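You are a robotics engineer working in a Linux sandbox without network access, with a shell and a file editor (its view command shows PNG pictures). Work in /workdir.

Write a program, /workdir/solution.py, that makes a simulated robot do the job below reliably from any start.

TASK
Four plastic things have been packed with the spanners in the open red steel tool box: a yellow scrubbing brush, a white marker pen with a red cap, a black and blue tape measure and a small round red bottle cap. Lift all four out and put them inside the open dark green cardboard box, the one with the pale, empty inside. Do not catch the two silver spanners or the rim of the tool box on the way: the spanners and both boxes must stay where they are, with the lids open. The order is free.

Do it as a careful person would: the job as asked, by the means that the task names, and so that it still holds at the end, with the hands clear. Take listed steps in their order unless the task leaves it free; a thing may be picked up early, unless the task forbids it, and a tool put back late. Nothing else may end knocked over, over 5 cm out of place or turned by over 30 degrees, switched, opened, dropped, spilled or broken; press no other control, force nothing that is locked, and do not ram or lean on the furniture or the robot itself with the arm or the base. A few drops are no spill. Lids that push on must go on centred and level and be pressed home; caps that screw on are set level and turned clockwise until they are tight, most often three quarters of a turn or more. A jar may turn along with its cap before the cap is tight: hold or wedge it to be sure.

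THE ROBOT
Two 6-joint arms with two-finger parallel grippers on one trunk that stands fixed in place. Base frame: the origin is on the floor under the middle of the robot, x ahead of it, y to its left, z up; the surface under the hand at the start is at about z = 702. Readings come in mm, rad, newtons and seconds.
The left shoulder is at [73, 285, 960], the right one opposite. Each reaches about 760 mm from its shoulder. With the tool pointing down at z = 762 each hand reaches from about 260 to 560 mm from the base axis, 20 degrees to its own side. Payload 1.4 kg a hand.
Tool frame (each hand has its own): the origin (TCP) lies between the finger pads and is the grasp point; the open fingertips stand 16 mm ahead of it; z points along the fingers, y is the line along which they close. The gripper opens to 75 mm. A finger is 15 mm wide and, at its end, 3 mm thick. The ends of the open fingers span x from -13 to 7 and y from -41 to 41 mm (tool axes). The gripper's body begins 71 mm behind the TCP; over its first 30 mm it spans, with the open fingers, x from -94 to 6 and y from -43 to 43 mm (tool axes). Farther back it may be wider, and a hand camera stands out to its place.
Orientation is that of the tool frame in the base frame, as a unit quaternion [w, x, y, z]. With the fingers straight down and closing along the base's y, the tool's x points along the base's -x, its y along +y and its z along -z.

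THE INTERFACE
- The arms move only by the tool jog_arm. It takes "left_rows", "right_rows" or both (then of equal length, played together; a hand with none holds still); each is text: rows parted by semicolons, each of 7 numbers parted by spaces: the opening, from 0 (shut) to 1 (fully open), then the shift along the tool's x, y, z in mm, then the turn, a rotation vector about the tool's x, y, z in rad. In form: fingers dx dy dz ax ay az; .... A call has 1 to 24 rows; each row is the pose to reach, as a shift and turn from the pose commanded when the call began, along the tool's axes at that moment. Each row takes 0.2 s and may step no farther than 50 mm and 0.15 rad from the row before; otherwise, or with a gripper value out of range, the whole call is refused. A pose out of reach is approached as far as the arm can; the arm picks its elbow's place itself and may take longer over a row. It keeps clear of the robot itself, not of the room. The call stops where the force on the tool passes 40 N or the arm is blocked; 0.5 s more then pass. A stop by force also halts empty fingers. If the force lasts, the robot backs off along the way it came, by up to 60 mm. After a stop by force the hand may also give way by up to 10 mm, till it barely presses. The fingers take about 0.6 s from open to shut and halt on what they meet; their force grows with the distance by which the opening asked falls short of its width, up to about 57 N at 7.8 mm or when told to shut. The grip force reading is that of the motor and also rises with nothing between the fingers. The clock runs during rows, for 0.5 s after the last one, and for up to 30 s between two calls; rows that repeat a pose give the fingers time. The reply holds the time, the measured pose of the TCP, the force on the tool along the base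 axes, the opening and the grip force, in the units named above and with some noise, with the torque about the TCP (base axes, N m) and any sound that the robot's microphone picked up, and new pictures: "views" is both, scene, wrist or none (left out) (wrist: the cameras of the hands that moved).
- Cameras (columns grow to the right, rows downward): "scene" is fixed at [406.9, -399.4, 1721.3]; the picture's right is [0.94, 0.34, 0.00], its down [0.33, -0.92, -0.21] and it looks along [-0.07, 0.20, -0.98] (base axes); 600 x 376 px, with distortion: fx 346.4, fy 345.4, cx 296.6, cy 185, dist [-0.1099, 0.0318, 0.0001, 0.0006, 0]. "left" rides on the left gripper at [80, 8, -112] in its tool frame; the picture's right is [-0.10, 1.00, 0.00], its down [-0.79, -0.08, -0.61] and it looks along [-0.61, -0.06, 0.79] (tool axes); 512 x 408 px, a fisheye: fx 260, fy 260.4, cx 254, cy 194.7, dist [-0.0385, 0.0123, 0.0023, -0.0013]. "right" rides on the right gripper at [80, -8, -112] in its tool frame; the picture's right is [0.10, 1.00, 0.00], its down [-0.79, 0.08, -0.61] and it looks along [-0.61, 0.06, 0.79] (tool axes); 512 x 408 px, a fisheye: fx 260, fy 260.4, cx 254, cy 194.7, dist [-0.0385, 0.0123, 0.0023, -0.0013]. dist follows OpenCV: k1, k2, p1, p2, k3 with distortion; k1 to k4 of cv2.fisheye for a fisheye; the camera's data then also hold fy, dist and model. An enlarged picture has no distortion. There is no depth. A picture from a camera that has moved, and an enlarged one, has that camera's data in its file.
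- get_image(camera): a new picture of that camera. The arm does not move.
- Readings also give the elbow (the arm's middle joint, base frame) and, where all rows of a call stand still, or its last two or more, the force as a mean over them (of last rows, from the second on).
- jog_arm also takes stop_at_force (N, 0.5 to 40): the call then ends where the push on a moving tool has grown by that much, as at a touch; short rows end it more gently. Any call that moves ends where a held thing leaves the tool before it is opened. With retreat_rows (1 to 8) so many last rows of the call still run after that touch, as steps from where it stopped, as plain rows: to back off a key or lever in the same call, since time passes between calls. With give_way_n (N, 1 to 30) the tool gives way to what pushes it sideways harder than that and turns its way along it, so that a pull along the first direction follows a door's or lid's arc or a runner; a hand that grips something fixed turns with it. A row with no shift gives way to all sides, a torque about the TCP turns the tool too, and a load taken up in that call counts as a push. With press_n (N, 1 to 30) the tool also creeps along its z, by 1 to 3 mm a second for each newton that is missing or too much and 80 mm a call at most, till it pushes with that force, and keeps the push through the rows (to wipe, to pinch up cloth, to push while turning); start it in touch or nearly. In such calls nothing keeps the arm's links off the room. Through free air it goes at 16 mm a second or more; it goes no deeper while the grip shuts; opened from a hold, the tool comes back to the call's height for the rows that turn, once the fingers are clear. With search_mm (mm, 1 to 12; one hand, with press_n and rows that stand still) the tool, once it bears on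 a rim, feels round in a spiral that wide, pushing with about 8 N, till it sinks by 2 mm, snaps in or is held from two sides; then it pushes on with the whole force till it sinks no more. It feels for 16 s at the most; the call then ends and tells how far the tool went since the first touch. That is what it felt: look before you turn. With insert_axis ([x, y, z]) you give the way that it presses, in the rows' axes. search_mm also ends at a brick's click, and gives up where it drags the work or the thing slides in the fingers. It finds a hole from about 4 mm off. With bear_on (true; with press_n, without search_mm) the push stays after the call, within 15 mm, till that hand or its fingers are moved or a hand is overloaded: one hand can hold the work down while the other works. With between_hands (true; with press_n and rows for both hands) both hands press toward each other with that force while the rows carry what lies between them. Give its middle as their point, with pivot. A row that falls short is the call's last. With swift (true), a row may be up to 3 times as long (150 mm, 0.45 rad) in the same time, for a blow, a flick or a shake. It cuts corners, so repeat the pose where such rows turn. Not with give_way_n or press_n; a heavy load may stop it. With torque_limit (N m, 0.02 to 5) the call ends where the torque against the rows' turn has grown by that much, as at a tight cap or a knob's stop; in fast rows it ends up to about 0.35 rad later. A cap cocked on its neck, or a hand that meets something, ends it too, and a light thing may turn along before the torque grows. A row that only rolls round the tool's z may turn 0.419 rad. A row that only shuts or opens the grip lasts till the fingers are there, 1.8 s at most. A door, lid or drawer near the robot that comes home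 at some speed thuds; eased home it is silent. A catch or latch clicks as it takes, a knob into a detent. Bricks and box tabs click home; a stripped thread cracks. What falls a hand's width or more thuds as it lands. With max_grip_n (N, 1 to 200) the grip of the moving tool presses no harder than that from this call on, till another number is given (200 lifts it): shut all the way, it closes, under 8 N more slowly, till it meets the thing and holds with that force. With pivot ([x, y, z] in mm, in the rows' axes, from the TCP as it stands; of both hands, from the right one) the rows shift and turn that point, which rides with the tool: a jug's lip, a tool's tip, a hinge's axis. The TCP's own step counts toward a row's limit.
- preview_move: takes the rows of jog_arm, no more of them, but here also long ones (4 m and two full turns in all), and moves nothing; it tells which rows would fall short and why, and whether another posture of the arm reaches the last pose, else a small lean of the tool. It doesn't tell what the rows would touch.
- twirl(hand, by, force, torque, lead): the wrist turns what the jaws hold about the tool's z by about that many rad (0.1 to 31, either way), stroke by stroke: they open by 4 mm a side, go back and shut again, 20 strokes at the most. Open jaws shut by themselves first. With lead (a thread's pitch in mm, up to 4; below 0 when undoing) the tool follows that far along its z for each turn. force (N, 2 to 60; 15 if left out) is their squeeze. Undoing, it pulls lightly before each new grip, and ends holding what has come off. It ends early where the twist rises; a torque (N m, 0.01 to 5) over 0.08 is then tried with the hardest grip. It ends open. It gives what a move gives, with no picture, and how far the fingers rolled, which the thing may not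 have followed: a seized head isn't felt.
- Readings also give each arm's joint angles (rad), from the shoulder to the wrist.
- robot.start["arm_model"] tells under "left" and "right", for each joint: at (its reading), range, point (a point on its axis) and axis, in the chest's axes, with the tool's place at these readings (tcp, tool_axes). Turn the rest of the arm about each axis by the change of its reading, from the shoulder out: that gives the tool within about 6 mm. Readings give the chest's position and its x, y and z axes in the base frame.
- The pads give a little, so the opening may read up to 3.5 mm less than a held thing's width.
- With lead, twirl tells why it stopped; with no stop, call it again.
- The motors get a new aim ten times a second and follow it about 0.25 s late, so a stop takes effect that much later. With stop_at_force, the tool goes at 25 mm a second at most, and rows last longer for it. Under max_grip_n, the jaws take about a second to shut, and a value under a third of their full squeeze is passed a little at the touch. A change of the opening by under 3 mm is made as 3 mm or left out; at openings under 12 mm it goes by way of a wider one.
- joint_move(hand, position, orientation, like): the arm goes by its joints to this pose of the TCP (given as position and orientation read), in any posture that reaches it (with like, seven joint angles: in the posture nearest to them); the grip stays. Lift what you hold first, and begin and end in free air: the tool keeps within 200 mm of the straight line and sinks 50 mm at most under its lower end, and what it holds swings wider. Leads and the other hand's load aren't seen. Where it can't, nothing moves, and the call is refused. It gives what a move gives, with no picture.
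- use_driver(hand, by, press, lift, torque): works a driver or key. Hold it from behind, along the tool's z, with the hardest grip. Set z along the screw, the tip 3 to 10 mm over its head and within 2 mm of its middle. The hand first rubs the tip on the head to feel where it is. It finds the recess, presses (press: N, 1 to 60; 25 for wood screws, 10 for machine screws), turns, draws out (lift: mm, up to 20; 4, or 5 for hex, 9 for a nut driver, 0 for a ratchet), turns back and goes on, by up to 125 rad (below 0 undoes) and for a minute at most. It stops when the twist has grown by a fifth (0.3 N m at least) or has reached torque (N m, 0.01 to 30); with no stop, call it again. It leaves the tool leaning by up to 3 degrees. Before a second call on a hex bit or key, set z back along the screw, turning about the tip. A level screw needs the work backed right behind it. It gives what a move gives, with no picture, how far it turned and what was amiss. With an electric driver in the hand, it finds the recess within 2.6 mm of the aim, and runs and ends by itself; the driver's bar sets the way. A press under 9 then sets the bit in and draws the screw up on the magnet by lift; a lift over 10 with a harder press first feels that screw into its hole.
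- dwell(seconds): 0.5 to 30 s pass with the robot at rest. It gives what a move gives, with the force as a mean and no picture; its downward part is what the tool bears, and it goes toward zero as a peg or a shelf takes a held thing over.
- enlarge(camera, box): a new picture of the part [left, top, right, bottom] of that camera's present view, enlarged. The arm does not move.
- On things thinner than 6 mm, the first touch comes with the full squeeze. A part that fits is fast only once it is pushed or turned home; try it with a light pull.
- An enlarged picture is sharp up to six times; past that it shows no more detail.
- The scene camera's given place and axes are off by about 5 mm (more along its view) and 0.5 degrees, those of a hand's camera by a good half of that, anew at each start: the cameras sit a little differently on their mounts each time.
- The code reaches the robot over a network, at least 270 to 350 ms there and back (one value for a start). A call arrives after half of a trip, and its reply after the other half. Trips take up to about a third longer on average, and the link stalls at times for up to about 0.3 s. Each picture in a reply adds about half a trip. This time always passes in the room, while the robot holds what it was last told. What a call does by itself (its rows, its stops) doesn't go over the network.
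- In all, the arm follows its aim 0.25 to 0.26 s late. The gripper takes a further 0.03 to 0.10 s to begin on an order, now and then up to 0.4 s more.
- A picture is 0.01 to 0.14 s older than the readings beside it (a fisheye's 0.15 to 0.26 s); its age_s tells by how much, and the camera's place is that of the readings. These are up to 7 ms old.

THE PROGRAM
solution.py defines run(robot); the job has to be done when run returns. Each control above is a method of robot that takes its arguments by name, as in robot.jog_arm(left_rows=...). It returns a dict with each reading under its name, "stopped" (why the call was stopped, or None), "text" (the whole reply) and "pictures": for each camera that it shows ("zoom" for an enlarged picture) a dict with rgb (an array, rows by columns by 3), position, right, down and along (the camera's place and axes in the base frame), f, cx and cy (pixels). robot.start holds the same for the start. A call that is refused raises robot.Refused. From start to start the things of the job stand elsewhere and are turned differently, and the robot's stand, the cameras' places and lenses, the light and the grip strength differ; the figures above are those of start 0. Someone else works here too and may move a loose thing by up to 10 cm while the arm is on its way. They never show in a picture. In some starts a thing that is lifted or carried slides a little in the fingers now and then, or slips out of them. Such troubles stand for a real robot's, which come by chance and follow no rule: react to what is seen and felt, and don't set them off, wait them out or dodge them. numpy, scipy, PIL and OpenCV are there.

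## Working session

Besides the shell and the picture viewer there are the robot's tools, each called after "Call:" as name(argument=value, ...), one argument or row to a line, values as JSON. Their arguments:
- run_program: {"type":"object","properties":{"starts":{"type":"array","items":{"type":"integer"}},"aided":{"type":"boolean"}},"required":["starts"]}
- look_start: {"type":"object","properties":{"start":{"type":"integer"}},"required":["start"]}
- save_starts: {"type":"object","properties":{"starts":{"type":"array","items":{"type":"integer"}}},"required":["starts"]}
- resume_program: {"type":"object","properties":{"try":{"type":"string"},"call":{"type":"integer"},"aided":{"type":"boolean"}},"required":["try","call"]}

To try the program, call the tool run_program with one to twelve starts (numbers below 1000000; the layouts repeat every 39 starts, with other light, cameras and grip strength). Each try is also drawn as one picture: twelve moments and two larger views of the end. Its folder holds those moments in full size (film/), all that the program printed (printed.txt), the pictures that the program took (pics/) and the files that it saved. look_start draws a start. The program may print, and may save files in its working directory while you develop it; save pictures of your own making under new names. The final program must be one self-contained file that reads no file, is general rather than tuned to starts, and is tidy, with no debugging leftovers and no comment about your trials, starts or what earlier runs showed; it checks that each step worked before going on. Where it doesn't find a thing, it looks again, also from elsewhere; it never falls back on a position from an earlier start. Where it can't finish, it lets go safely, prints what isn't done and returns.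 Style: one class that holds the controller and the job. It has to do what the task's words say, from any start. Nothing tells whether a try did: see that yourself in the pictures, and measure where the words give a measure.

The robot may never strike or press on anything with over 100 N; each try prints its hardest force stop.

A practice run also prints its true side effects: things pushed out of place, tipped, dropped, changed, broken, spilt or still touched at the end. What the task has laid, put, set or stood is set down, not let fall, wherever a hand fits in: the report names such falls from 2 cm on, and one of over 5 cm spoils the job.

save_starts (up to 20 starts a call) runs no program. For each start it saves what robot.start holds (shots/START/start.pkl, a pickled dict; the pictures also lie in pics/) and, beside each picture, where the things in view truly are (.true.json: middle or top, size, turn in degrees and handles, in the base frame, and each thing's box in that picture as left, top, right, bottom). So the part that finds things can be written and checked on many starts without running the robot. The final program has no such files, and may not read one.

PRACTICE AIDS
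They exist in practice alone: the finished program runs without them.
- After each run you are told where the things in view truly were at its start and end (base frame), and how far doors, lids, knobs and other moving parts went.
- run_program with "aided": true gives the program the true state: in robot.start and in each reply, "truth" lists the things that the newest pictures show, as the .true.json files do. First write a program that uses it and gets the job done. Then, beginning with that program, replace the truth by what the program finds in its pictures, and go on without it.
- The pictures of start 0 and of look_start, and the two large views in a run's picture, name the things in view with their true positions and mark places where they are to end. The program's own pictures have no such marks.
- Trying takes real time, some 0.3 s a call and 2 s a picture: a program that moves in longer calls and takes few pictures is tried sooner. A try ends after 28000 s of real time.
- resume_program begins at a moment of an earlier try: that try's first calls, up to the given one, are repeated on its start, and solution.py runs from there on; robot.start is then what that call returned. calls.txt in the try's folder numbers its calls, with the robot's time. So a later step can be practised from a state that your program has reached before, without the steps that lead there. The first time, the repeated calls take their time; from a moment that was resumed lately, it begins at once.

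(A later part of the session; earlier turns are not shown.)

Call:
run_program(
  starts=[368431,658322,824948,228294,533737,835069,126758,18957,400152,521592,35680,854713],
)

```text
start 368431: the program ran to its end; ended at 318 s after 72 calls; force stops 0; side effects: none; picture: runs/040_start368431/film.png
truly, at the start (base frame, mm): scrubbing brush middle [560.0, -103.0, 747.0], turned -90.0 degrees; green brake pad box middle [466.0, -417.0, 737.0], turned 14.0 degrees; marker pen middle [440.0, -106.0, 714.0], turned -90.0 degrees; tape measure middle [329.0, -66.0, 738.0], turned -90.0 degrees; lid middle [330.0, -156.0, 716.0], turned -90.0 degrees; spanner middle [505.0, -69.0, 709.0], turned -90.0 degrees; spanner middle [390.0, -96.0, 708.0], turned -90.0 degrees; tool box lid middle [450.0, 80.0, 896.0], turned to 100.0 degrees (shut 0.0, open 100.0); green brake pad box lid middle [427.0, -260.0, 840.0], turned to 150.0 degrees (shut 0.0, open 150.0); left tool box latch middle [310.0, -215.0, 764.0], turned to 0.0 degrees (shut 0.0, open 60.0); red tool box middle [450.0, -86.0, 740.0], turned 0.0 degrees; fuel bottle cap middle [650.0, -300.0, 886.0], turned -90.0 degrees; right tool box latch middle [590.0, -215.0, 764.0], turned to 0.0 degrees (shut 0.0, open 60.0); fuel bottle middle [650.0, -300.0, 797.0], turned -90.0 degrees
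truly, at the end (base frame, mm): scrubbing brush middle [464.0, -450.0, 747.0], turned 15.0 degrees; green brake pad box middle [466.0, -417.0, 737.0], turned 14.0 degrees; marker pen middle [438.0, -409.0, 714.0], turned -161.0 degrees; tape measure middle [522.0, -376.0, 738.0], turned 132.0 degrees; lid middle [421.0, -384.0, 716.0], turned 151.0 degrees; spanner middle [505.0, -69.0, 709.0], turned -90.0 degrees; spanner middle [390.0, -96.0, 708.0], turned -90.0 degrees; green brake pad box lid middle [427.0, -260.0, 840.0], turned to 150.0 degrees (shut 0.0, open 150.0); left tool box latch middle [310.0, -215.0, 764.0], turned to 0.0 degrees (shut 0.0, open 60.0)
truly, parts that move: tool box lid turns from 0 (shut) to 100 (open) degrees: 100 at the start, 100 to 100 on the way, 100 at the end; green brake pad box lid turns from 0 (shut) to 150 (open) degrees: 150 at the start, 150 to 150 on the way, 150 at the end; left tool box latch turns from 0 (shut) to 60 (open) degrees: 0 at the start, 0 to 0 on the way, 0 at the end; right tool box latch turns from 0 (shut) to 60 (open) degrees: 0 at the start, 0 to 0 on the way, 0 at the end; parts scale tare button slides from 0 (shut) to 2 (open) mm: -0 at the start, -0 to -0 on the way, -0 at the end
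All four things are in the green box.

start 658322: the program ran to its end; ended at 342 s after 83 calls; force stops 0; side effects: none; picture: runs/040_start658322/film.png
truly, at the start (base frame, mm): scrubbing brush middle [612.0, 3.0, 747.0], turned -90.0 degrees; green brake pad box middle [380.0, -330.0, 737.0], turned 1.0 degrees; marker pen middle [492.0, 0.0, 714.0], turned -90.0 degrees; tape measure middle [381.0, 40.0, 738.0], turned -90.0 degrees; lid middle [382.0, -50.0, 716.0], turned -90.0 degrees; spanner middle [557.0, 37.0, 709.0], turned -90.0 degrees; spanner middle [442.0, 10.0, 708.0], turned -90.0 degrees; green brake pad box lid middle [377.0, -169.0, 840.0], turned to 150.0 degrees (shut 0.0, open 150.0); left tool box latch middle [362.0, -109.0, 764.0], turned to 0.0 degrees (shut 0.0, open 60.0); fuel bottle cap middle [600.0, -300.0, 886.0], turned -90.0 degrees; fuel bottle middle [600.0, -300.0, 797.0], turned -90.0 degrees; tool box lid middle [502.0, 186.0, 896.0], turned to 100.0 degrees (shut 0.0, open 100.0); red tool box middle [502.0, 20.0, 740.0], turned 0.0 degrees; right tool box latch middle [642.0, -109.0, 764.0], turned to 0.0 degrees (shut 0.0, open 60.0); crimper anvil middle [519.0, 694.0, 819.0], slid to -0.0 (shut 0.0, open 11.0); rubber mallet middle [394.0, 653.0, 732.0], turned -126.0 degrees
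truly, at the end (base frame, mm): scrubbing brush middle [371.0, -299.0, 747.0], turned 1.0 degrees; green brake pad box middle [380.0, -330.0, 737.0], turned 2.0 degrees; marker pen middle [350.0, -342.0, 715.0], turned 178.0 degrees; tape measure middle [441.0, -352.0, 738.0], turned -115.0 degrees; lid middle [347.0, -376.0, 716.0], turned -38.0 degrees; spanner middle [557.0, 37.0, 709.0], turned -90.0 degrees; spanner middle [442.0, 10.0, 708.0], turned -90.0 degrees
truly, parts that move: green brake pad box lid turns from 0 (shut) to 150 (open) degrees: 150 at the start, 150 to 150 on the way, 150 at the end; left tool box latch turns from 0 (shut) to 60 (open) degrees: 0 at the start, 0 to 0 on the way, 0 at the end; tool box lid turns from 0 (shut) to 100 (open) degrees: 100 at the start, 100 to 100 on the way, 100 at the end; right tool box latch turns from 0 (shut) to 60 (open) degrees: 0 at the start, 0 to 0 on the way, 0 at the end; crimper anvil slides from 0 (shut) to 11 (open) mm: -0 at the start, -0 to -0 on the way, -0 at the end; crimper jaws turns from 0 (shut) to 6 (open) degrees: -0 at the start, -0 to -0 on the way, -0 at the end; parts scale tare button slides from 0 (shut) to 2 (open) mm: -0 at the start, -0 to -0 on the way, -0 at the end
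Trouble: the marker pen is not where it was
All four things are in the green box.

start 824948: the program ran to its end; ended at 319 s after 78 calls; force stops 0; side effects: none; picture: runs/040_start824948/film.png
truly, at the start (base frame, mm): scrubbing brush middle [680.0, 153.0, 747.0], turned -90.0 degrees; green brake pad box middle [443.0, -136.0, 737.0], turned 111.0 degrees; marker pen middle [560.0, 150.0, 714.0], turned -90.0 degrees; tape measure middle [449.0, 190.0, 738.0], turned -90.0 degrees; lid middle [450.0, 100.0, 716.0], turned -90.0 degrees; spanner middle [625.0, 187.0, 709.0], turned -90.0 degrees; spanner middle [510.0, 160.0, 708.0], turned -90.0 degrees; green brake pad box lid middle [291.0, -191.0, 840.0], turned to 150.0 degrees (shut 0.0, open 150.0); left tool box latch middle [430.0, 41.0, 764.0], turned to 0.0 degrees (shut 0.0, open 60.0); tool box lid middle [570.0, 336.0, 896.0], turned to 100.0 degrees (shut 0.0, open 100.0); red tool box middle [570.0, 170.0, 740.0], turned 0.0 degrees; fuel bottle cap middle [700.0, -150.0, 886.0], turned -90.0 degrees
truly, at the end (base frame, mm): scrubbing brush middle [414.0, -136.0, 747.0], turned -64.0 degrees; green brake pad box middle [441.0, -137.0, 737.0], turned 110.0 degrees; marker pen middle [484.0, -105.0, 714.0], turned 111.0 degrees; tape measure middle [435.0, -82.0, 738.0], turned 118.0 degrees; lid middle [481.0, -212.0, 716.0], turned -54.0 degrees; spanner middle [625.0, 187.0, 709.0], turned -90.0 degrees; spanner middle [510.0, 160.0, 708.0], turned -90.0 degrees; green brake pad box lid middle [289.0, -191.0, 840.0], turned to 150.0 degrees (shut 0.0, open 150.0)
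truly, parts that move: green brake pad box lid turns from 0 (shut) to 150 (open) degrees: 150 at the start, 149.9 to 150 on the way, 150 at the end; left tool box latch turns from 0 (shut) to 60 (open) degrees: 0 at the start, 0 to 0 on the way, 0 at the end; tool box lid turns from 0 (shut) to 100 (open) degrees: 100 at the start, 100 to 100 on the way, 100 at the end; right tool box latch turns from 0 (shut) to 60 (open) degrees: 0 at the start, 0 to 0 on the way, 0 at the end
All four things are in the green box.

start 228294: the program ran to its end; ended at 346 s after 84 calls; force stops 0; side effects: none; picture: runs/040_start228294/film.png
truly, at the start (base frame, mm): scrubbing brush middle [650.0, 3.0, 747.0], turned -90.0 degrees; green brake pad box middle [472.0, -361.0, 737.0], turned 87.0 degrees; marker pen middle [530.0, 0.0, 714.0], turned -90.0 degrees; tape measure middle [419.0, 40.0, 738.0], turned -90.0 degrees; lid middle [420.0, -50.0, 716.0], turned -90.0 degrees; spanner middle [595.0, 37.0, 709.0], turned -90.0 degrees; spanner middle [480.0, 10.0, 708.0], turned -90.0 degrees; green brake pad box lid middle [311.0, -352.0, 840.0], turned to 150.0 degrees (shut 0.0, open 150.0); left tool box latch middle [400.0, -109.0, 764.0], turned to 0.0 degrees (shut 0.0, open 60.0); tool box lid middle [540.0, 186.0, 896.0], turned to 100.0 degrees (shut 0.0, open 100.0); fuel bottle cap middle [650.0, -300.0, 886.0], turned -90.0 degrees; red tool box middle [540.0, 20.0, 740.0], turned 0.0 degrees; fuel bottle middle [650.0, -300.0, 797.0], turned -90.0 degrees
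truly, at the end (base frame, mm): scrubbing brush middle [510.0, -369.0, 747.0], turned -100.0 degrees; green brake pad box middle [472.0, -361.0, 737.0], turned 87.0 degrees; marker pen middle [426.0, -336.0, 714.0], turned 86.0 degrees; tape measure middle [460.0, -315.0, 738.0], turned -96.0 degrees; lid middle [437.0, -439.0, 716.0], turned -107.0 degrees; spanner middle [595.0, 37.0, 709.0], turned -90.0 degrees; spanner middle [484.0, 12.0, 708.0], turned -91.0 degrees; green brake pad box lid middle [311.0, -352.0, 840.0], turned to 150.0 degrees (shut 0.0, open 150.0)
truly, parts that move: green brake pad box lid turns from 0 (shut) to 150 (open) degrees: 150 at the start, 150 to 150 on the way, 150 at the end; left tool box latch turns from 0 (shut) to 60 (open) degrees: 0 at the start, 0 to 0 on the way, 0 at the end; tool box lid turns from 0 (shut) to 100 (open) degrees: 100 at the start, 100 to 100 on the way, 100 at the end; right tool box latch turns from 0 (shut) to 60 (open) degrees: 0 at the start, 0 to 0 on the way, 0 at the end; parts scale tare button slides from 0 (shut) to 2 (open) mm: -0 at the start, -0 to -0 on the way, -0 at the end
Trouble: the right arm was stopped: stopped in row 7 (right hand): the held thing left the tool; the commanded pose is now the measured one
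All four things are in the green box.

start 533737: the program ran to its end; ended at 339 s after 76 calls; force stops 0; side effects: none; picture: runs/040_start533737/film.png
truly, at the start (base frame, mm): scrubbing brush middle [497.0, -47.0, 747.0], turned -90.0 degrees; green brake pad box middle [334.0, -345.0, 737.0], turned -63.0 degrees; marker pen middle [377.0, -50.0, 714.0], turned -90.0 degrees; tape measure middle [267.0, -10.0, 738.0], turned -90.0 degrees; lid middle [267.0, -100.0, 716.0], turned -90.0 degrees; spanner middle [442.0, -13.0, 709.0], turned -90.0 degrees; spanner middle [327.0, -40.0, 708.0], turned -90.0 degrees; tool box lid middle [387.0, 136.0, 896.0], turned to 100.0 degrees (shut 0.0, open 100.0); green brake pad box lid middle [478.0, -273.0, 840.0], turned to 150.0 degrees (shut 0.0, open 150.0); left tool box latch middle [247.0, -159.0, 764.0], turned to 0.0 degrees (shut 0.0, open 60.0); red tool box middle [387.0, -30.0, 740.0], turned 0.0 degrees; fuel bottle cap middle [650.0, -350.0, 886.0], turned -90.0 degrees; fuel bottle middle [650.0, -350.0, 797.0], turned -90.0 degrees
truly, at the end (base frame, mm): scrubbing brush middle [305.0, -361.0, 747.0], turned 112.0 degrees; green brake pad box middle [334.0, -345.0, 737.0], turned -63.0 degrees; marker pen middle [393.0, -340.0, 713.0], turned 124.0 degrees; tape measure middle [369.0, -384.0, 738.0], turned 107.0 degrees; lid middle [325.0, -262.0, 716.0], turned 140.0 degrees; spanner middle [442.0, -13.0, 709.0], turned -90.0 degrees; spanner middle [327.0, -40.0, 708.0], turned -90.0 degrees
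truly, parts that move: tool box lid turns from 0 (shut) to 100 (open) degrees: 100 at the start, 100 to 100 on the way, 100 at the end; green brake pad box lid turns from 0 (shut) to 150 (open) degrees: 150 at the start, 150 to 150 on the way, 150 at the end; left tool box latch turns from 0 (shut) to 60 (open) degrees: 0 at the start, 0 to 0 on the way, 0 at the end; right tool box latch turns from 0 (shut) to 60 (open) degrees: 0 at the start, 0 to 0 on the way, 0 at the end
Trouble: the brush is not where it was
All four things are in the green box.

start 835069: the program ran to its end; ended at 358 s after 81 calls; force stops 0; side effects: none; picture: runs/040_start835069/film.png
truly, at the start (base frame, mm): scrubbing brush middle [512.0, 3.0, 747.0], turned -90.0 degrees; green brake pad box middle [344.0, -266.0, 737.0], turned -111.0 degrees; marker pen middle [392.0, 0.0, 714.0], turned -90.0 degrees; tape measure middle [282.0, 40.0, 738.0], turned -90.0 degrees; lid middle [282.0, -50.0, 716.0], turned -90.0 degrees; spanner middle [457.0, 37.0, 709.0], turned -90.0 degrees; spanner middle [342.0, 10.0, 708.0], turned -90.0 degrees; green brake pad box lid middle [494.0, -326.0, 840.0], turned to 150.0 degrees (shut 0.0, open 150.0); left tool box latch middle [262.0, -109.0, 764.0], turned to 0.0 degrees (shut 0.0, open 60.0); tool box lid middle [402.0, 186.0, 896.0], turned to 100.0 degrees (shut 0.0, open 100.0); right tool box latch middle [542.0, -109.0, 764.0], turned to 0.0 degrees (shut 0.0, open 60.0); fuel bottle cap middle [650.0, -300.0, 886.0], turned -90.0 degrees; red tool box middle [402.0, 20.0, 740.0], turned 0.0 degrees; fuel bottle middle [650.0, -300.0, 797.0], turned -90.0 degrees; crimper anvil middle [569.0, 694.0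, 819.0], slid to -0.0 (shut 0.0, open 11.0); rubber mallet middle [444.0, 653.0, 732.0], turned -126.0 degrees
truly, at the end (base frame, mm): scrubbing brush middle [375.0, -287.0, 747.0], turned -118.0 degrees; green brake pad box middle [344.0, -266.0, 737.0], turned -111.0 degrees; marker pen middle [340.0, -250.0, 714.0], turned -122.0 degrees; tape measure middle [336.0, -205.0, 738.0], turned -123.0 degrees; lid middle [284.0, -328.0, 716.0], turned -101.0 degrees; spanner middle [457.0, 37.0, 709.0], turned -90.0 degrees; spanner middle [342.0, 10.0, 708.0], turned -90.0 degrees; tool box lid middle [402.0, 186.0, 896.0], turned to 100.0 degrees (shut 0.0, open 100.0)
truly, parts that move: green brake pad box lid turns from 0 (shut) to 150 (open) degrees: 150 at the start, 150 to 150 on the way, 150 at the end; left tool box latch turns from 0 (shut) to 60 (open) degrees: 0 at the start, 0 to 0 on the way, 0 at the end; tool box lid turns from 0 (shut) to 100 (open) degrees: 100 at the start, 100 to 100 on the way, 100 at the end; right tool box latch turns from 0 (shut) to 60 (open) degrees: 0 at the start, 0 to 0 on the way, 0 at the end; crimper anvil slides from 0 (shut) to 11 (open) mm: -0 at the start, -0 to -0 on the way, -0 at the end; crimper jaws turns from 0 (shut) to 6 (open) degrees: -0 at the start, -0 to -0 on the way, -0 at the end
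Trouble: the marker pen is not where it was
All four things are in the green box.

start 126758: the program ran to its end; ended at 306 s after 80 calls; force stops 0; side effects: none; picture: runs/040_start126758/film.png
truly, at the start (base frame, mm): scrubbing brush middle [697.0, 53.0, 747.0], turned -90.0 degrees; green brake pad box middle [427.0, -223.0, 737.0], turned -112.0 degrees; marker pen middle [577.0, 50.0, 714.0], turned -90.0 degrees; tape measure middle [466.0, 90.0, 738.0], turned -90.0 degrees; lid middle [467.0, 0.0, 716.0], turned -90.0 degrees; spanner middle [642.0, 87.0, 709.0], turned -90.0 degrees; spanner middle [527.0, 60.0, 708.0], turned -90.0 degrees; left tool box latch middle [447.0, -59.0, 764.0], turned to 0.0 degrees (shut 0.0, open 60.0); green brake pad box lid middle [576.0, -286.0, 840.0], turned to 150.0 degrees (shut 0.0, open 150.0); tool box lid middle [587.0, 236.0, 896.0], turned to 100.0 degrees (shut 0.0, open 100.0); fuel bottle cap middle [700.0, -250.0, 886.0], turned -90.0 degrees; red tool box middle [587.0, 70.0, 740.0], turned 0.0 degrees
truly, at the end (base frame, mm): scrubbing brush middle [463.0, -223.0, 747.0], turned -110.0 degrees; green brake pad box middle [428.0, -223.0, 737.0], turned -112.0 degrees; marker pen middle [406.0, -293.0, 714.0], turned 143.0 degrees; tape measure middle [430.0, -156.0, 738.0], turned -111.0 degrees; lid middle [394.0, -230.0, 716.0], turned -111.0 degrees; spanner middle [642.0, 87.0, 709.0], turned -90.0 degrees; spanner middle [527.0, 60.0, 708.0], turned -90.0 degrees
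truly, parts that move: left tool box latch turns from 0 (shut) to 60 (open) degrees: 0 at the start, 0 to 0 on the way, 0 at the end; green brake pad box lid turns from 0 (shut) to 150 (open) degrees: 150 at the start, 150 to 150 on the way, 150 at the end; tool box lid turns from 0 (shut) to 100 (open) degrees: 100 at the start, 100 to 100 on the way, 100 at the end; right tool box latch turns from 0 (shut) to 60 (open) degrees: 0 at the start, 0 to 0 on the way, 0 at the end; parts scale tare button slides from 0 (shut) to 2 (open) mm: -0 at the start, -0 to -0 on the way, -0 at the end
All four things are in the green box.

start 18957: the program ran to its end; ended at 285 s after 71 calls; force stops 0; side effects: none; picture: runs/040_start18957/film.png
truly, at the start (base frame, mm): scrubbing brush middle [510.0, -187.0, 747.0], turned -90.0 degrees; green brake pad box middle [421.0, -413.0, 737.0], turned -180.0 degrees; marker pen middle [390.0, -190.0, 714.0], turned -90.0 degrees; tape measure middle [279.0, -150.0, 738.0], turned -90.0 degrees; lid middle [280.0, -240.0, 716.0], turned -90.0 degrees; spanner middle [455.0, -153.0, 709.0], turned -90.0 degrees; spanner middle [340.0, -180.0, 708.0], turned -90.0 degrees; tool box lid middle [400.0, -4.0, 896.0], turned to 100.0 degrees (shut 0.0, open 100.0); left tool box latch middle [260.0, -299.0, 764.0], turned to 0.0 degrees (shut 0.0, open 60.0); red tool box middle [400.0, -170.0, 740.0], turned 0.0 degrees; fuel bottle cap middle [600.0, -350.0, 886.0], turned -90.0 degrees; right tool box latch middle [540.0, -299.0, 764.0], turned to 0.0 degrees (shut 0.0, open 60.0); green brake pad box lid middle [420.0, -574.0, 840.0], turned to 150.0 degrees (shut 0.0, open 150.0); spark plugs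 carton middle [565.0, 225.0, 729.0], turned -99.0 degrees; fuel bottle middle [600.0, -350.0, 797.0], turned -90.0 degrees
truly, at the end (base frame, mm): scrubbing brush middle [433.0, -448.0, 747.0], turned -179.0 degrees; green brake pad box middle [421.0, -413.0, 737.0], turned -180.0 degrees; marker pen middle [446.0, -406.0, 714.0], turned -3.0 degrees; tape measure middle [359.0, -387.0, 738.0], turned -123.0 degrees; lid middle [457.0, -367.0, 716.0], turned 100.0 degrees; spanner middle [455.0, -153.0, 709.0], turned -90.0 degrees; spanner middle [340.0, -180.0, 708.0], turned -90.0 degrees; green brake pad box lid middle [420.0, -574.0, 840.0], turned to 150.0 degrees (shut 0.0, open 150.0); left tool box latch middle [260.0, -299.0, 764.0], turned to 0.0 degrees (shut 0.0, open 60.0)
truly, parts that move: tool box lid turns from 0 (shut) to 100 (open) degrees: 100 at the start, 100 to 100 on the way, 100 at the end; left tool box latch turns from 0 (shut) to 60 (open) degrees: 0 at the start, 0 to 0 on the way, 0 at the end; right tool box latch turns from 0 (shut) to 60 (open) degrees: 0 at the start, 0 to 0 on the way, 0 at the end; green brake pad box lid turns from 0 (shut) to 150 (open) degrees: 150 at the start, 150 to 150 on the way, 150 at the end; parts scale tare button slides from 0 (shut) to 2 (open) mm: -0 at the start, -0 to -0 on the way, -0 at the end
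All four things are in the green box.

start 400152: the program ran to its end; ended at 293 s after 74 calls; force stops 0; side effects: none; picture: runs/040_start400152/film.png
truly, at the start (base frame, mm): scrubbing brush middle [610.0, -121.0, 747.0], turned -90.0 degrees; green brake pad box middle [535.0, -321.0, 737.0], turned -178.0 degrees; marker pen middle [490.0, -124.0, 714.0], turned -90.0 degrees; tape measure middle [379.0, -84.0, 738.0], turned -90.0 degrees; lid middle [380.0, -174.0, 716.0], turned -90.0 degrees; spanner middle [555.0, -87.0, 709.0], turned -90.0 degrees; spanner middle [440.0, -114.0, 708.0], turned -90.0 degrees; left tool box latch middle [360.0, -233.0, 764.0], turned to 0.0 degrees (shut 0.0, open 60.0); tool box lid middle [500.0, 62.0, 896.0], turned to 100.0 degrees (shut 0.0, open 100.0); green brake pad box lid middle [538.0, -482.0, 840.0], turned to 150.0 degrees (shut 0.0, open 150.0); red tool box middle [500.0, -104.0, 740.0], turned 0.0 degrees; right tool box latch middle [640.0, -233.0, 764.0], turned to 0.0 degrees (shut 0.0, open 60.0); fuel bottle cap middle [700.0, -350.0, 886.0], turned -90.0 degrees; spark plugs carton middle [665.0, 225.0, 729.0], turned -99.0 degrees
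truly, at the end (base frame, mm): scrubbing brush middle [536.0, -350.0, 747.0], turned -179.0 degrees; green brake pad box middle [535.0, -321.0, 737.0], turned -178.0 degrees; marker pen middle [563.0, -305.0, 714.0], turned 178.0 degrees; tape measure middle [543.0, -274.0, 738.0], turned 180.0 degrees; lid middle [457.0, -290.0, 716.0], turned -177.0 degrees; spanner middle [555.0, -87.0, 709.0], turned -90.0 degrees; spanner middle [440.0, -114.0, 708.0], turned -90.0 degrees
truly, parts that move: left tool box latch turns from 0 (shut) to 60 (open) degrees: 0 at the start, 0 to 0 on the way, 0 at the end; tool box lid turns from 0 (shut) to 100 (open) degrees: 100 at the start, 100 to 100 on the way, 100 at the end; green brake pad box lid turns from 0 (shut) to 150 (open) degrees: 150 at the start, 150 to 150 on the way, 150 at the end; right tool box latch turns from 0 (shut) to 60 (open) degrees: 0 at the start, 0 to 0 on the way, 0 at the end; parts scale tare button slides from 0 (shut) to 2 (open) mm: -0 at the start, -0 to -0 on the way, -0 at the end
All four things are in the green box.

start 521592: the program ran to its end; ended at 457 s after 107 calls; force stops 0; side effects: none; picture: runs/040_start521592/film.png
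truly, at the start (base frame, mm): scrubbing brush middle [608.0, 3.0, 747.0], turned -90.0 degrees; green brake pad box middle [386.0, -321.0, 737.0], turned -127.0 degrees; marker pen middle [488.0, 0.0, 714.0], turned -90.0 degrees; tape measure middle [377.0, 40.0, 738.0], turned -90.0 degrees; lid middle [378.0, -50.0, 716.0], turned -90.0 degrees; spanner middle [553.0, 37.0, 709.0], turned -90.0 degrees; spanner middle [438.0, 10.0, 708.0], turned -90.0 degrees; left tool box latch middle [358.0, -109.0, 764.0], turned to 0.0 degrees (shut 0.0, open 60.0); tool box lid middle [498.0, 186.0, 896.0], turned to 100.0 degrees (shut 0.0, open 100.0); red tool box middle [498.0, 20.0, 740.0], turned 0.0 degrees; green brake pad box lid middle [515.0, -419.0, 840.0], turned to 150.0 degrees (shut 0.0, open 150.0); fuel bottle cap middle [650.0, -300.0, 886.0], turned -90.0 degrees; right tool box latch middle [638.0, -109.0, 764.0], turned to 0.0 degrees (shut 0.0, open 60.0); fuel bottle middle [650.0, -300.0, 797.0], turned -90.0 degrees
truly, at the end (base frame, mm): scrubbing brush middle [406.0, -357.0, 747.0], turned -131.0 degrees; green brake pad box middle [386.0, -321.0, 737.0], turned -127.0 degrees; marker pen middle [359.0, -340.0, 714.0], turned -129.0 degrees; tape measure middle [332.0, -334.0, 731.0], turned -139.0 degrees; lid middle [409.0, -259.0, 716.0], turned -40.0 degrees; spanner middle [553.0, 37.0, 709.0], turned -90.0 degrees; spanner middle [446.0, 13.0, 708.0], turned -99.0 degrees; green brake pad box lid middle [514.0, -418.0, 840.0], turned to 150.0 degrees (shut 0.0, open 150.0)
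truly, parts that move: left tool box latch turns from 0 (shut) to 60 (open) degrees: 0 at the start, 0 to 0 on the way, 0 at the end; tool box lid turns from 0 (shut) to 100 (open) degrees: 100 at the start, 100 to 100 on the way, 100 at the end; green brake pad box lid turns from 0 (shut) to 150 (open) degrees: 150 at the start, 150 to 150 on the way, 150 at the end; right tool box latch turns from 0 (shut) to 60 (open) degrees: 0 at the start, 0 to 0 on the way, 0 at the end
Trouble: the right arm was stopped: stopped in row 6 (right hand): the held thing left the tool; the commanded pose is now the measured one
Trouble: the right arm was stopped: stopped in row 6 (right hand): the held thing left the tool; the commanded pose is now the measured one
Trouble: the right arm was stopped: stopped in row 9 (right hand): the held thing left the tool; the commanded pose is now the measured one
Trouble: the bottle cap has slipped out of the hand
All four things are in the green box.

start 35680: the program ran to its end; ended at 501 s after 130 calls; force stops 0; side effects: none; picture: runs/040_start35680/film.png
truly, at the start (base frame, mm): scrubbing brush middle [712.0, 253.0, 747.0], turned -90.0 degrees; green brake pad box middle [445.0, -73.0, 737.0], turned 97.0 degrees; marker pen middle [592.0, 250.0, 714.0], turned -90.0 degrees; tape measure middle [482.0, 290.0, 738.0], turned -90.0 degrees; lid middle [482.0, 200.0, 716.0], turned -90.0 degrees; spanner middle [657.0, 287.0, 709.0], turned -90.0 degrees; spanner middle [542.0, 260.0, 708.0], turned -90.0 degrees; green brake pad box lid middle [284.0, -90.0, 840.0], turned to 150.0 degrees (shut 0.0, open 150.0); left tool box latch middle [462.0, 141.0, 764.0], turned to 0.0 degrees (shut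 0.0, open 60.0); tool box lid middle [602.0, 436.0, 896.0], turned to 100.0 degrees (shut 0.0, open 100.0); red tool box middle [602.0, 270.0, 740.0], turned 0.0 degrees; fuel bottle cap middle [700.0, -50.0, 886.0], turned -90.0 degrees; right tool box latch middle [742.0, 141.0, 764.0], turned to 0.0 degrees (shut 0.0, open 60.0)
truly, at the end (base frame, mm): scrubbing brush middle [742.0, 249.0, 731.0], turned -93.0 degrees; green brake pad box middle [445.0, -73.0, 737.0], turned 97.0 degrees; marker pen middle [402.0, -57.0, 714.0], turned 97.0 degrees; tape measure middle [427.0, -18.0, 738.0], turned -86.0 degrees; lid middle [445.0, -151.0, 716.0], turned -75.0 degrees; spanner middle [657.0, 287.0, 709.0], turned -90.0 degrees; spanner middle [542.0, 260.0, 708.0], turned -90.0 degrees
truly, parts that move: green brake pad box lid turns from 0 (shut) to 150 (open) degrees: 150 at the start, 150 to 150 on the way, 150 at the end; left tool box latch turns from 0 (shut) to 60 (open) degrees: 0 at the start, 0 to 0 on the way, 0 at the end; tool box lid turns from 0 (shut) to 100 (open) degrees: 100 at the start, 100 to 100 on the way, 100 at the end; right tool box latch turns from 0 (shut) to 60 (open) degrees: 0 at the start, 0 to 0 on the way, 0 at the end; parts scale tare button slides from 0 (shut) to 2 (open) mm: -0 at the start, -0 to -0 on the way, -0 at the end
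Trouble: the marker pen is not where it was
Trouble: the left arm was stopped: stopped in row 6 (left hand): the held thing left the tool; the commanded pose is now the measured one
Trouble: the left hand does not see what it should in front of it
Not in the green box: brush

start 854713: the program ran to its end; ended at 1764 s after 342 calls; force stops 0; side effects: none; picture: runs/040_start854713/film.png
truly, at the start (base frame, mm): scrubbing brush middle [592.0, 3.0, 747.0], turned -90.0 degrees; green brake pad box middle [294.0, -215.0, 737.0], turned -12.0 degrees; marker pen middle [472.0, 0.0, 714.0], turned -90.0 degrees; tape measure middle [361.0, 40.0, 738.0], turned -90.0 degrees; lid middle [362.0, -50.0, 716.0], turned -90.0 degrees; spanner middle [537.0, 37.0, 709.0], turned -90.0 degrees; spanner middle [422.0, 10.0, 708.0], turned -90.0 degrees; green brake pad box lid middle [330.0, -58.0, 840.0], turned to 150.0 degrees (shut 0.0, open 150.0); tool box lid middle [482.0, 186.0, 896.0], turned to 100.0 degrees (shut 0.0, open 100.0); fuel bottle cap middle [600.0, -300.0, 886.0], turned -90.0 degrees; fuel bottle middle [600.0, -300.0, 797.0], turned -90.0 degrees; red tool box middle [482.0, 20.0, 740.0], turned 0.0 degrees; right tool box latch middle [622.0, -109.0, 764.0], turned to 0.0 degrees (shut 0.0, open 60.0); funnel middle [620.0, -440.0, 752.0], turned -90.0 degrees
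truly, at the end (base frame, mm): scrubbing brush middle [268.0, -210.0, 761.0], turned -57.0 degrees; green brake pad box middle [295.0, -213.0, 737.0], turned -12.0 degrees; marker pen middle [265.0, -227.0, 714.0], turned 164.0 degrees; tape measure middle [359.0, -232.0, 730.0], turned 77.0 degrees; lid middle [337.0, -88.0, 725.0], turned -180.0 degrees; spanner middle [537.0, 37.0, 709.0], turned -90.0 degrees; spanner middle [417.0, -5.0, 708.0], turned -118.0 degrees
truly, parts that move: green brake pad box lid turns from 0 (shut) to 150 (open) degrees: 150 at the start, 149.1 to 150 on the way, 149.8 at the end; tool box lid turns from 0 (shut) to 100 (open) degrees: 100 at the start, 100 to 100 on the way, 100 at the end; right tool box latch turns from 0 (shut) to 60 (open) degrees: 0 at the start, 0 to 0 on the way, 0 at the end; crimper anvil slides from 0 (shut) to 11 (open) mm: -0 at the start, -0 to -0 on the way, -0 at the end; left tool box latch turns from 0 (shut) to 60 (open) degrees: 0 at the start, 0 to 0 on the way, -0 at the end; parts scale tare button slides from 0 (shut) to 2 (open) mm: -0 at the start, -0 to -0 on the way, -0 at the end
Trouble: the right arm was stopped: stopped in row 9 (right hand): the held thing left the tool; the commanded pose is now the measured one
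Trouble: the right hand did not get hold of the tape measure
Trouble: the left arm is 36 mm off its path
Trouble: the tape measure is not where it was
Trouble: the left arm is 40 mm off its path
Trouble: the bottle cap is not where it was
Trouble: the right arm was stopped: stopped in row 8 (right hand): the held thing left the tool; the commanded pose is now the measured one
Trouble: the right arm was stopped: stopped in row 10 (right hand): the held thing left the tool; the commanded pose is now the measured one
Trouble: the tape measure has slipped out of the hand
Trouble: the left hand does not get to the bottle cap
Trouble: the bottle cap is not where it was
Trouble: the left arm is 41 mm off its path
Trouble: the left arm is 41 mm off its path
Not in the green box: bottle cap
```

View /workdir/runs/040_start35680/film.png

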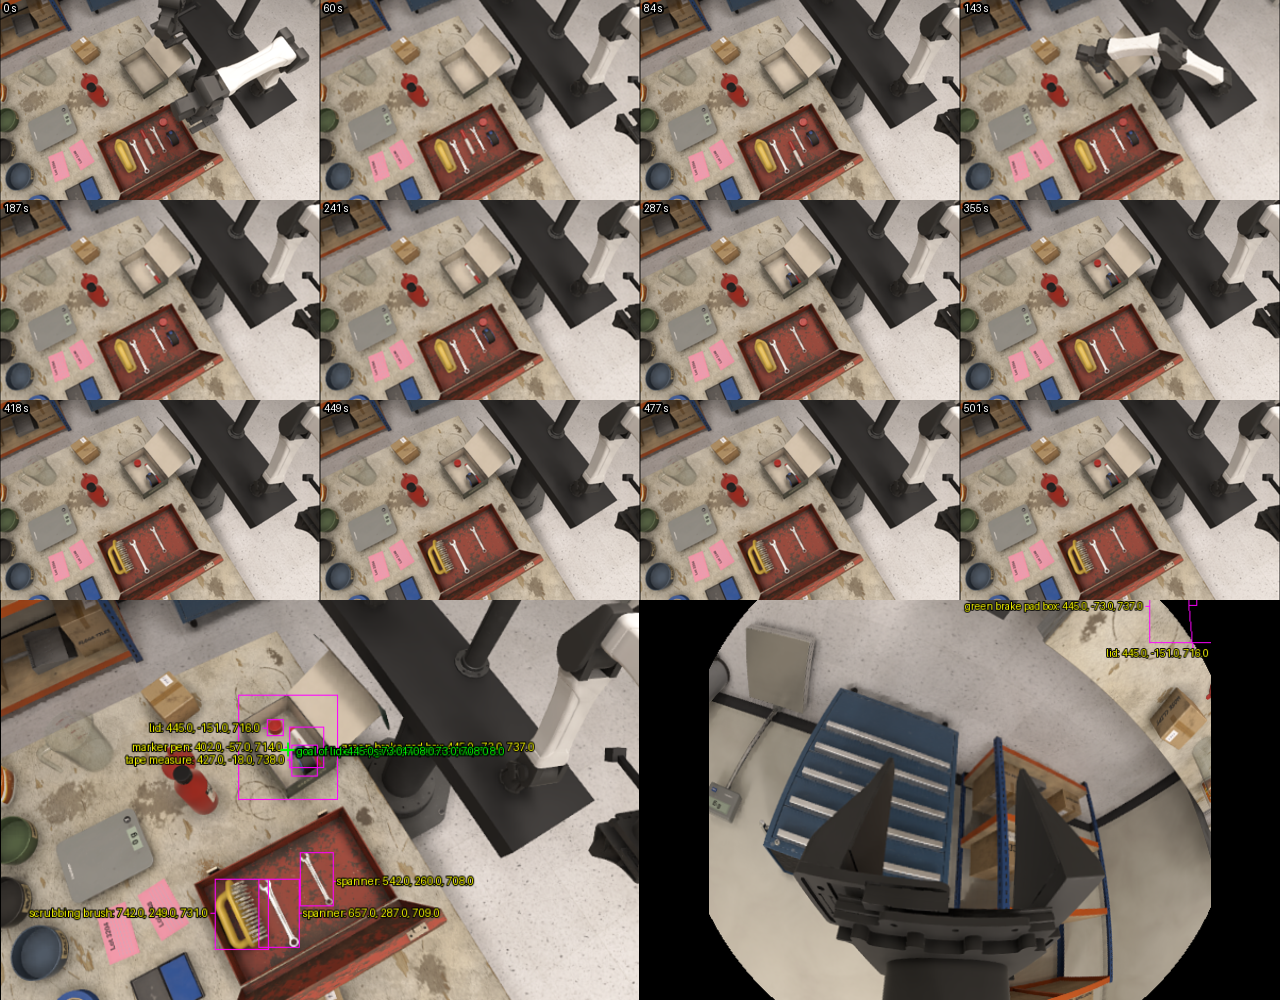

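View /workdir/runs/040_start854713/film.png

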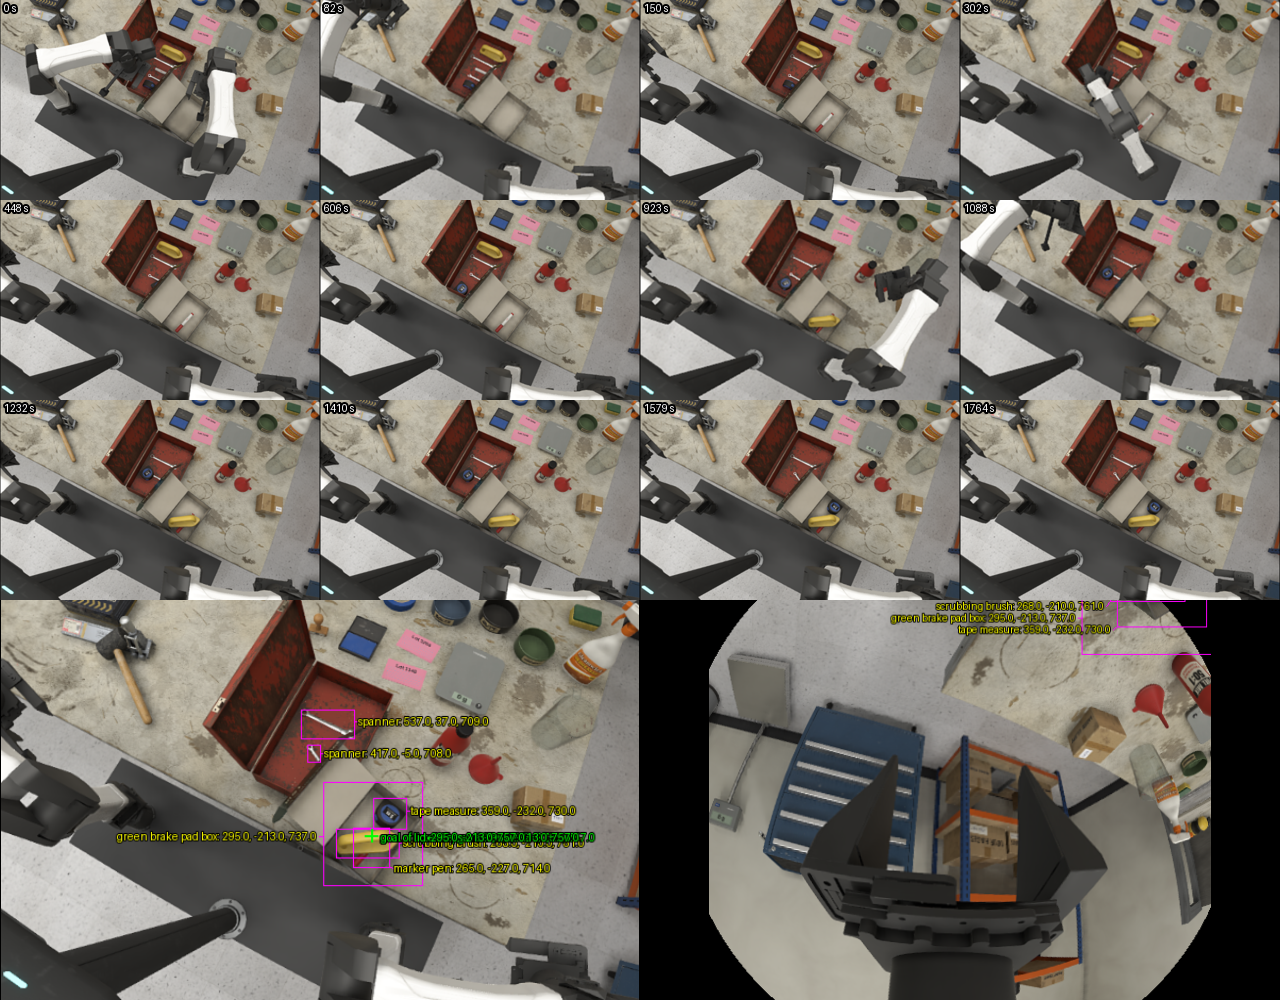

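```bash
cd /workdir; ls runs/040_start35680 runs/040_start35680/pics | tr '\n' ' '; echo; cut -c1-150 runs/040_start35680/calls.txt | sed -n 60,131p
```

```text
runs/040_start35680: calls.txt film film.png pics printed.txt solution.py  runs/040_start35680/pics: 000_left.json 000_left.png 000_right.json 000_right.png 000_scene.json 000_scene.png 004_scene.json 004_scene.png 005_zoom.json 005_zoom.png 007_zoom.json 007_zoom.png 008_left.json 008_left.png 010_left.json 010_left.png 013_left.json 013_left.png 015_left.json 015_left.png 018_scene.json 018_scene.png 019_zoom.json 019_zoom.png 020_zoom.json 020_zoom.png 023_left.json 023_left.png 025_left.json 025_left.png 030_left.json 030_left.png 032_left.json 032_left.png 041_scene.json 041_scene.png 042_zoom.json 042_zoom.png 043_zoom.json 043_zoom.png 047_left.json 047_left.png 049_left.json 049_left.png 052_left.json 052_left.png 055_scene.json 055_scene.png 056_zoom.json 056_zoom.png 057_zoom.json 057_zoom.png 061_left.json 061_left.png 062_left.json 062_left.png 066_left.json 066_left.png 067_left.json 067_left.png 076_scene.json 076_scene.png 077_zoom.json 077_zoom.png 078_zoom.json 078_zoom.png 082_left.json 082_left.png 083_left.json 083_left.png 088_left.json 088_left.png 089_left.json 089_left.png 097_scene.json 097_scene.png 098_zoom.json 098_zoom.png 099_zoom.json 099_zoom.png 102_left.json 102_left.png 104_left.json 104_left.png 108_left.json 108_left.png 109_left.json 109_left.png 111_left.json 111_left.png 120_scene.json 120_scene.png 121_zoom.json 121_zoom.png 122_zoom.json 122_zoom.png 123_scene.json 123_scene.png 124_zoom.json 124_zoom.png 125_zoom.json 125_zoom.png 126_scene.json 126_scene.png 127_zoom.json 127_zoom.png 128_zoom.json 128_zoom.png 129_scene.json 129_scene.png 130_zoom.json 130_zoom.png 131_zoom.json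 131_zoom.png 132_scene.json 132_scene.png 133_zoom.json 133_zoom.png 134_zoom.json 134_zoom.png 135_scene.json 135_scene.png 136_zoom.json 136_zoom.png 137_zoom.json 137_zoom.png 138_scene.json 138_scene.png 139_zoom.json 139_zoom.png 140_zoom.json 140_zoom.png 141_scene.json 141_scene.png 142_zoom.json 142_zoom.png 143_zoom.json 143_zoom.png 144_scene.json 144_scene.png 145_zoom.json 145_zoom.png 146_zoom.json 146_zoom.png 147_scene.json 147_scene.png 148_zoom.json 148_zoom.png 149_zoom.json 149_zoom.png 150_scene.json 150_scene.png 151_zoom.json 151_zoom.png 152_zoom.json 152_zoom.png 153_scene.json 153_scene.png 154_zoom.json 154_zoom.png 155_zoom.json 155_zoom.png 
60 302.6 s jog_arm
61 313.5 s jog_arm
62 317.1 s jog_arm
63 320.0 s jog_arm
64 323.1 s jog_arm
65 324.5 s jog_arm
66 327.4 s jog_arm
67 331.7 s jog_arm
68 334.3 s jog_arm
69 336.8 s jog_arm
70 338.6 s jog_arm
71 340.2 s jog_arm
72 341.6 s jog_arm
73 350.3 s jog_arm
74 355.0 s jog_arm
75 355.5 s get_image
76 356.1 s enlarge
77 357.1 s enlarge
78 359.5 s jog_arm
79 370.8 s jog_arm
80 374.5 s jog_arm
81 377.4 s jog_arm
82 380.4 s jog_arm
83 381.9 s jog_arm
84 383.1 s jog_arm
85 388.1 s jog_arm
86 394.8 s jog_arm
87 397.7 s jog_arm
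88 400.2 s jog_arm
89 401.7 s jog_arm
90 403.6 s jog_arm
91 405.0 s jog_arm
92 406.3 s jog_arm
93 413.1 s jog_arm
94 417.2 s jog_arm
95 417.6 s get_image
96 418.3 s enlarge
97 419.5 s enlarge
98 424.7 s get_image
99 425.3 s enlarge
100 426.3 s enlarge
101 432.8 s get_image
102 433.4 s enlarge
103 434.6 s enlarge
104 441.6 s get_image
105 442.2 s enlarge
106 443.2 s enlarge
107 448.5 s get_image
108 449.2 s enlarge
109 450.3 s enlarge
110 456.5 s get_image
111 457.2 s enlarge
112 458.3 s enlarge
113 463.3 s get_image
114 463.9 s enlarge
115 465.0 s enlarge
116 469.7 s get_image
117 470.4 s enlarge
118 471.4 s enlarge
119 476.6 s get_image
120 477.3 s enlarge
121 478.4 s enlarge
122 485.2 s get_image
123 485.9 s enlarge
124 486.8 s enlarge
125 491.3 s get_image
126 492.1 s enlarge
127 493.2 s enlarge
128 499.4 s get_image
129 500.1 s enlarge
130 501.1 s enlarge
```

```bash
cd /workdir && cat > dev/t_montage.py <<'EOF'
import sys, cv2, numpy as np
run = sys.argv[1]
ims = []
for n in sys.argv[2:]:
    im = cv2.imread(f'runs/{run}/pics/{n}.png')
    s = 408 / im.shape[0]
    im = cv2.resize(im, None, fx=s, fy=s)
    im = im[:, :512] if im.shape[1] > 512 else np.pad(im, ((0,0),(0,512-im.shape[1]),(0,0)))
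    cv2.putText(im, n, (5, 20), 0, 0.6, (0, 255, 255), 2)
    ims.append(im[:408])
while len(ims) % 3: ims.append(np.zeros_like(ims[0]))
cv2.imwrite('v/montage.png', np.vstack([np.hstack(ims[i:i+3]) for i in range(0, len(ims), 3)]))
EOF
./py dev/t_montage.py 040_start35680 099_zoom 102_left 104_left 108_left 109_left 111_left 122_zoom; cat runs/040_start35680/printed.txt; for n in 102 104 108 109 111; do cat runs/040_start35680/pics/${n}_left.json | tr -d ' \n' | cut -c1-300; echo; done
```

```text
Trouble: the marker pen is not where it was
Trouble: the left arm was stopped: stopped in row 6 (left hand): the held thing left the tool; the commanded pose is now the measured one
Trouble: the left hand does not see what it should in front of it
Not in the green box: brush
{"position":[616.3,322.2,920.3],"right":[0.7661,-0.1097,0.6333],"down":[-0.522,-0.681,0.5135],"along":[0.3749,-0.724,-0.579],"f":260.0,"cx":254.0,"cy":194.7,"fy":260.4,"dist":[-0.0385,0.0123,0.0023,-0.0013],"model":"fisheye","age_s":0.222}

{"position":[628.3,356.6,873.1],"right":[0.774,-0.0034,0.6333],"down":[-0.4714,-0.671,0.5724],"along":[0.4229,-0.7414,-0.5209],"f":260.0,"cx":254.0,"cy":194.7,"fy":260.4,"dist":[-0.0385,0.0123,0.0023,-0.0013],"model":"fisheye","age_s":0.216}

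{"position":[424.4,16.4,955.9],"right":[0.6111,-0.0334,0.7908],"down":[-0.5848,-0.6925,0.4225],"along":[0.5335,-0.7207,-0.4428],"f":260.0,"cx":254.0,"cy":194.7,"fy":260.4,"dist":[-0.0385,0.0123,0.0023,-0.0013],"model":"fisheye","age_s":0.243}

{"position":[653.4,363.9,935.2],"right":[0.6352,-0.0436,0.7712],"down":[-0.5521,-0.7237,0.4138],"along":[0.5401,-0.6887,-0.4837],"f":260.0,"cx":254.0,"cy":194.7,"fy":260.4,"dist":[-0.0385,0.0123,0.0023,-0.0013],"model":"fisheye","age_s":0.228}

{"position":[657.0,361.6,891.1],"right":[0.6851,-0.0602,0.7259],"down":[-0.5559,-0.6873,0.4676],"along":[0.4708,-0.7239,-0.5044],"f":260.0,"cx":254.0,"cy":194.7,"fy":260.4,"dist":[-0.0385,0.0123,0.0023,-0.0013],"model":"fisheye","age_s":0.235}
```

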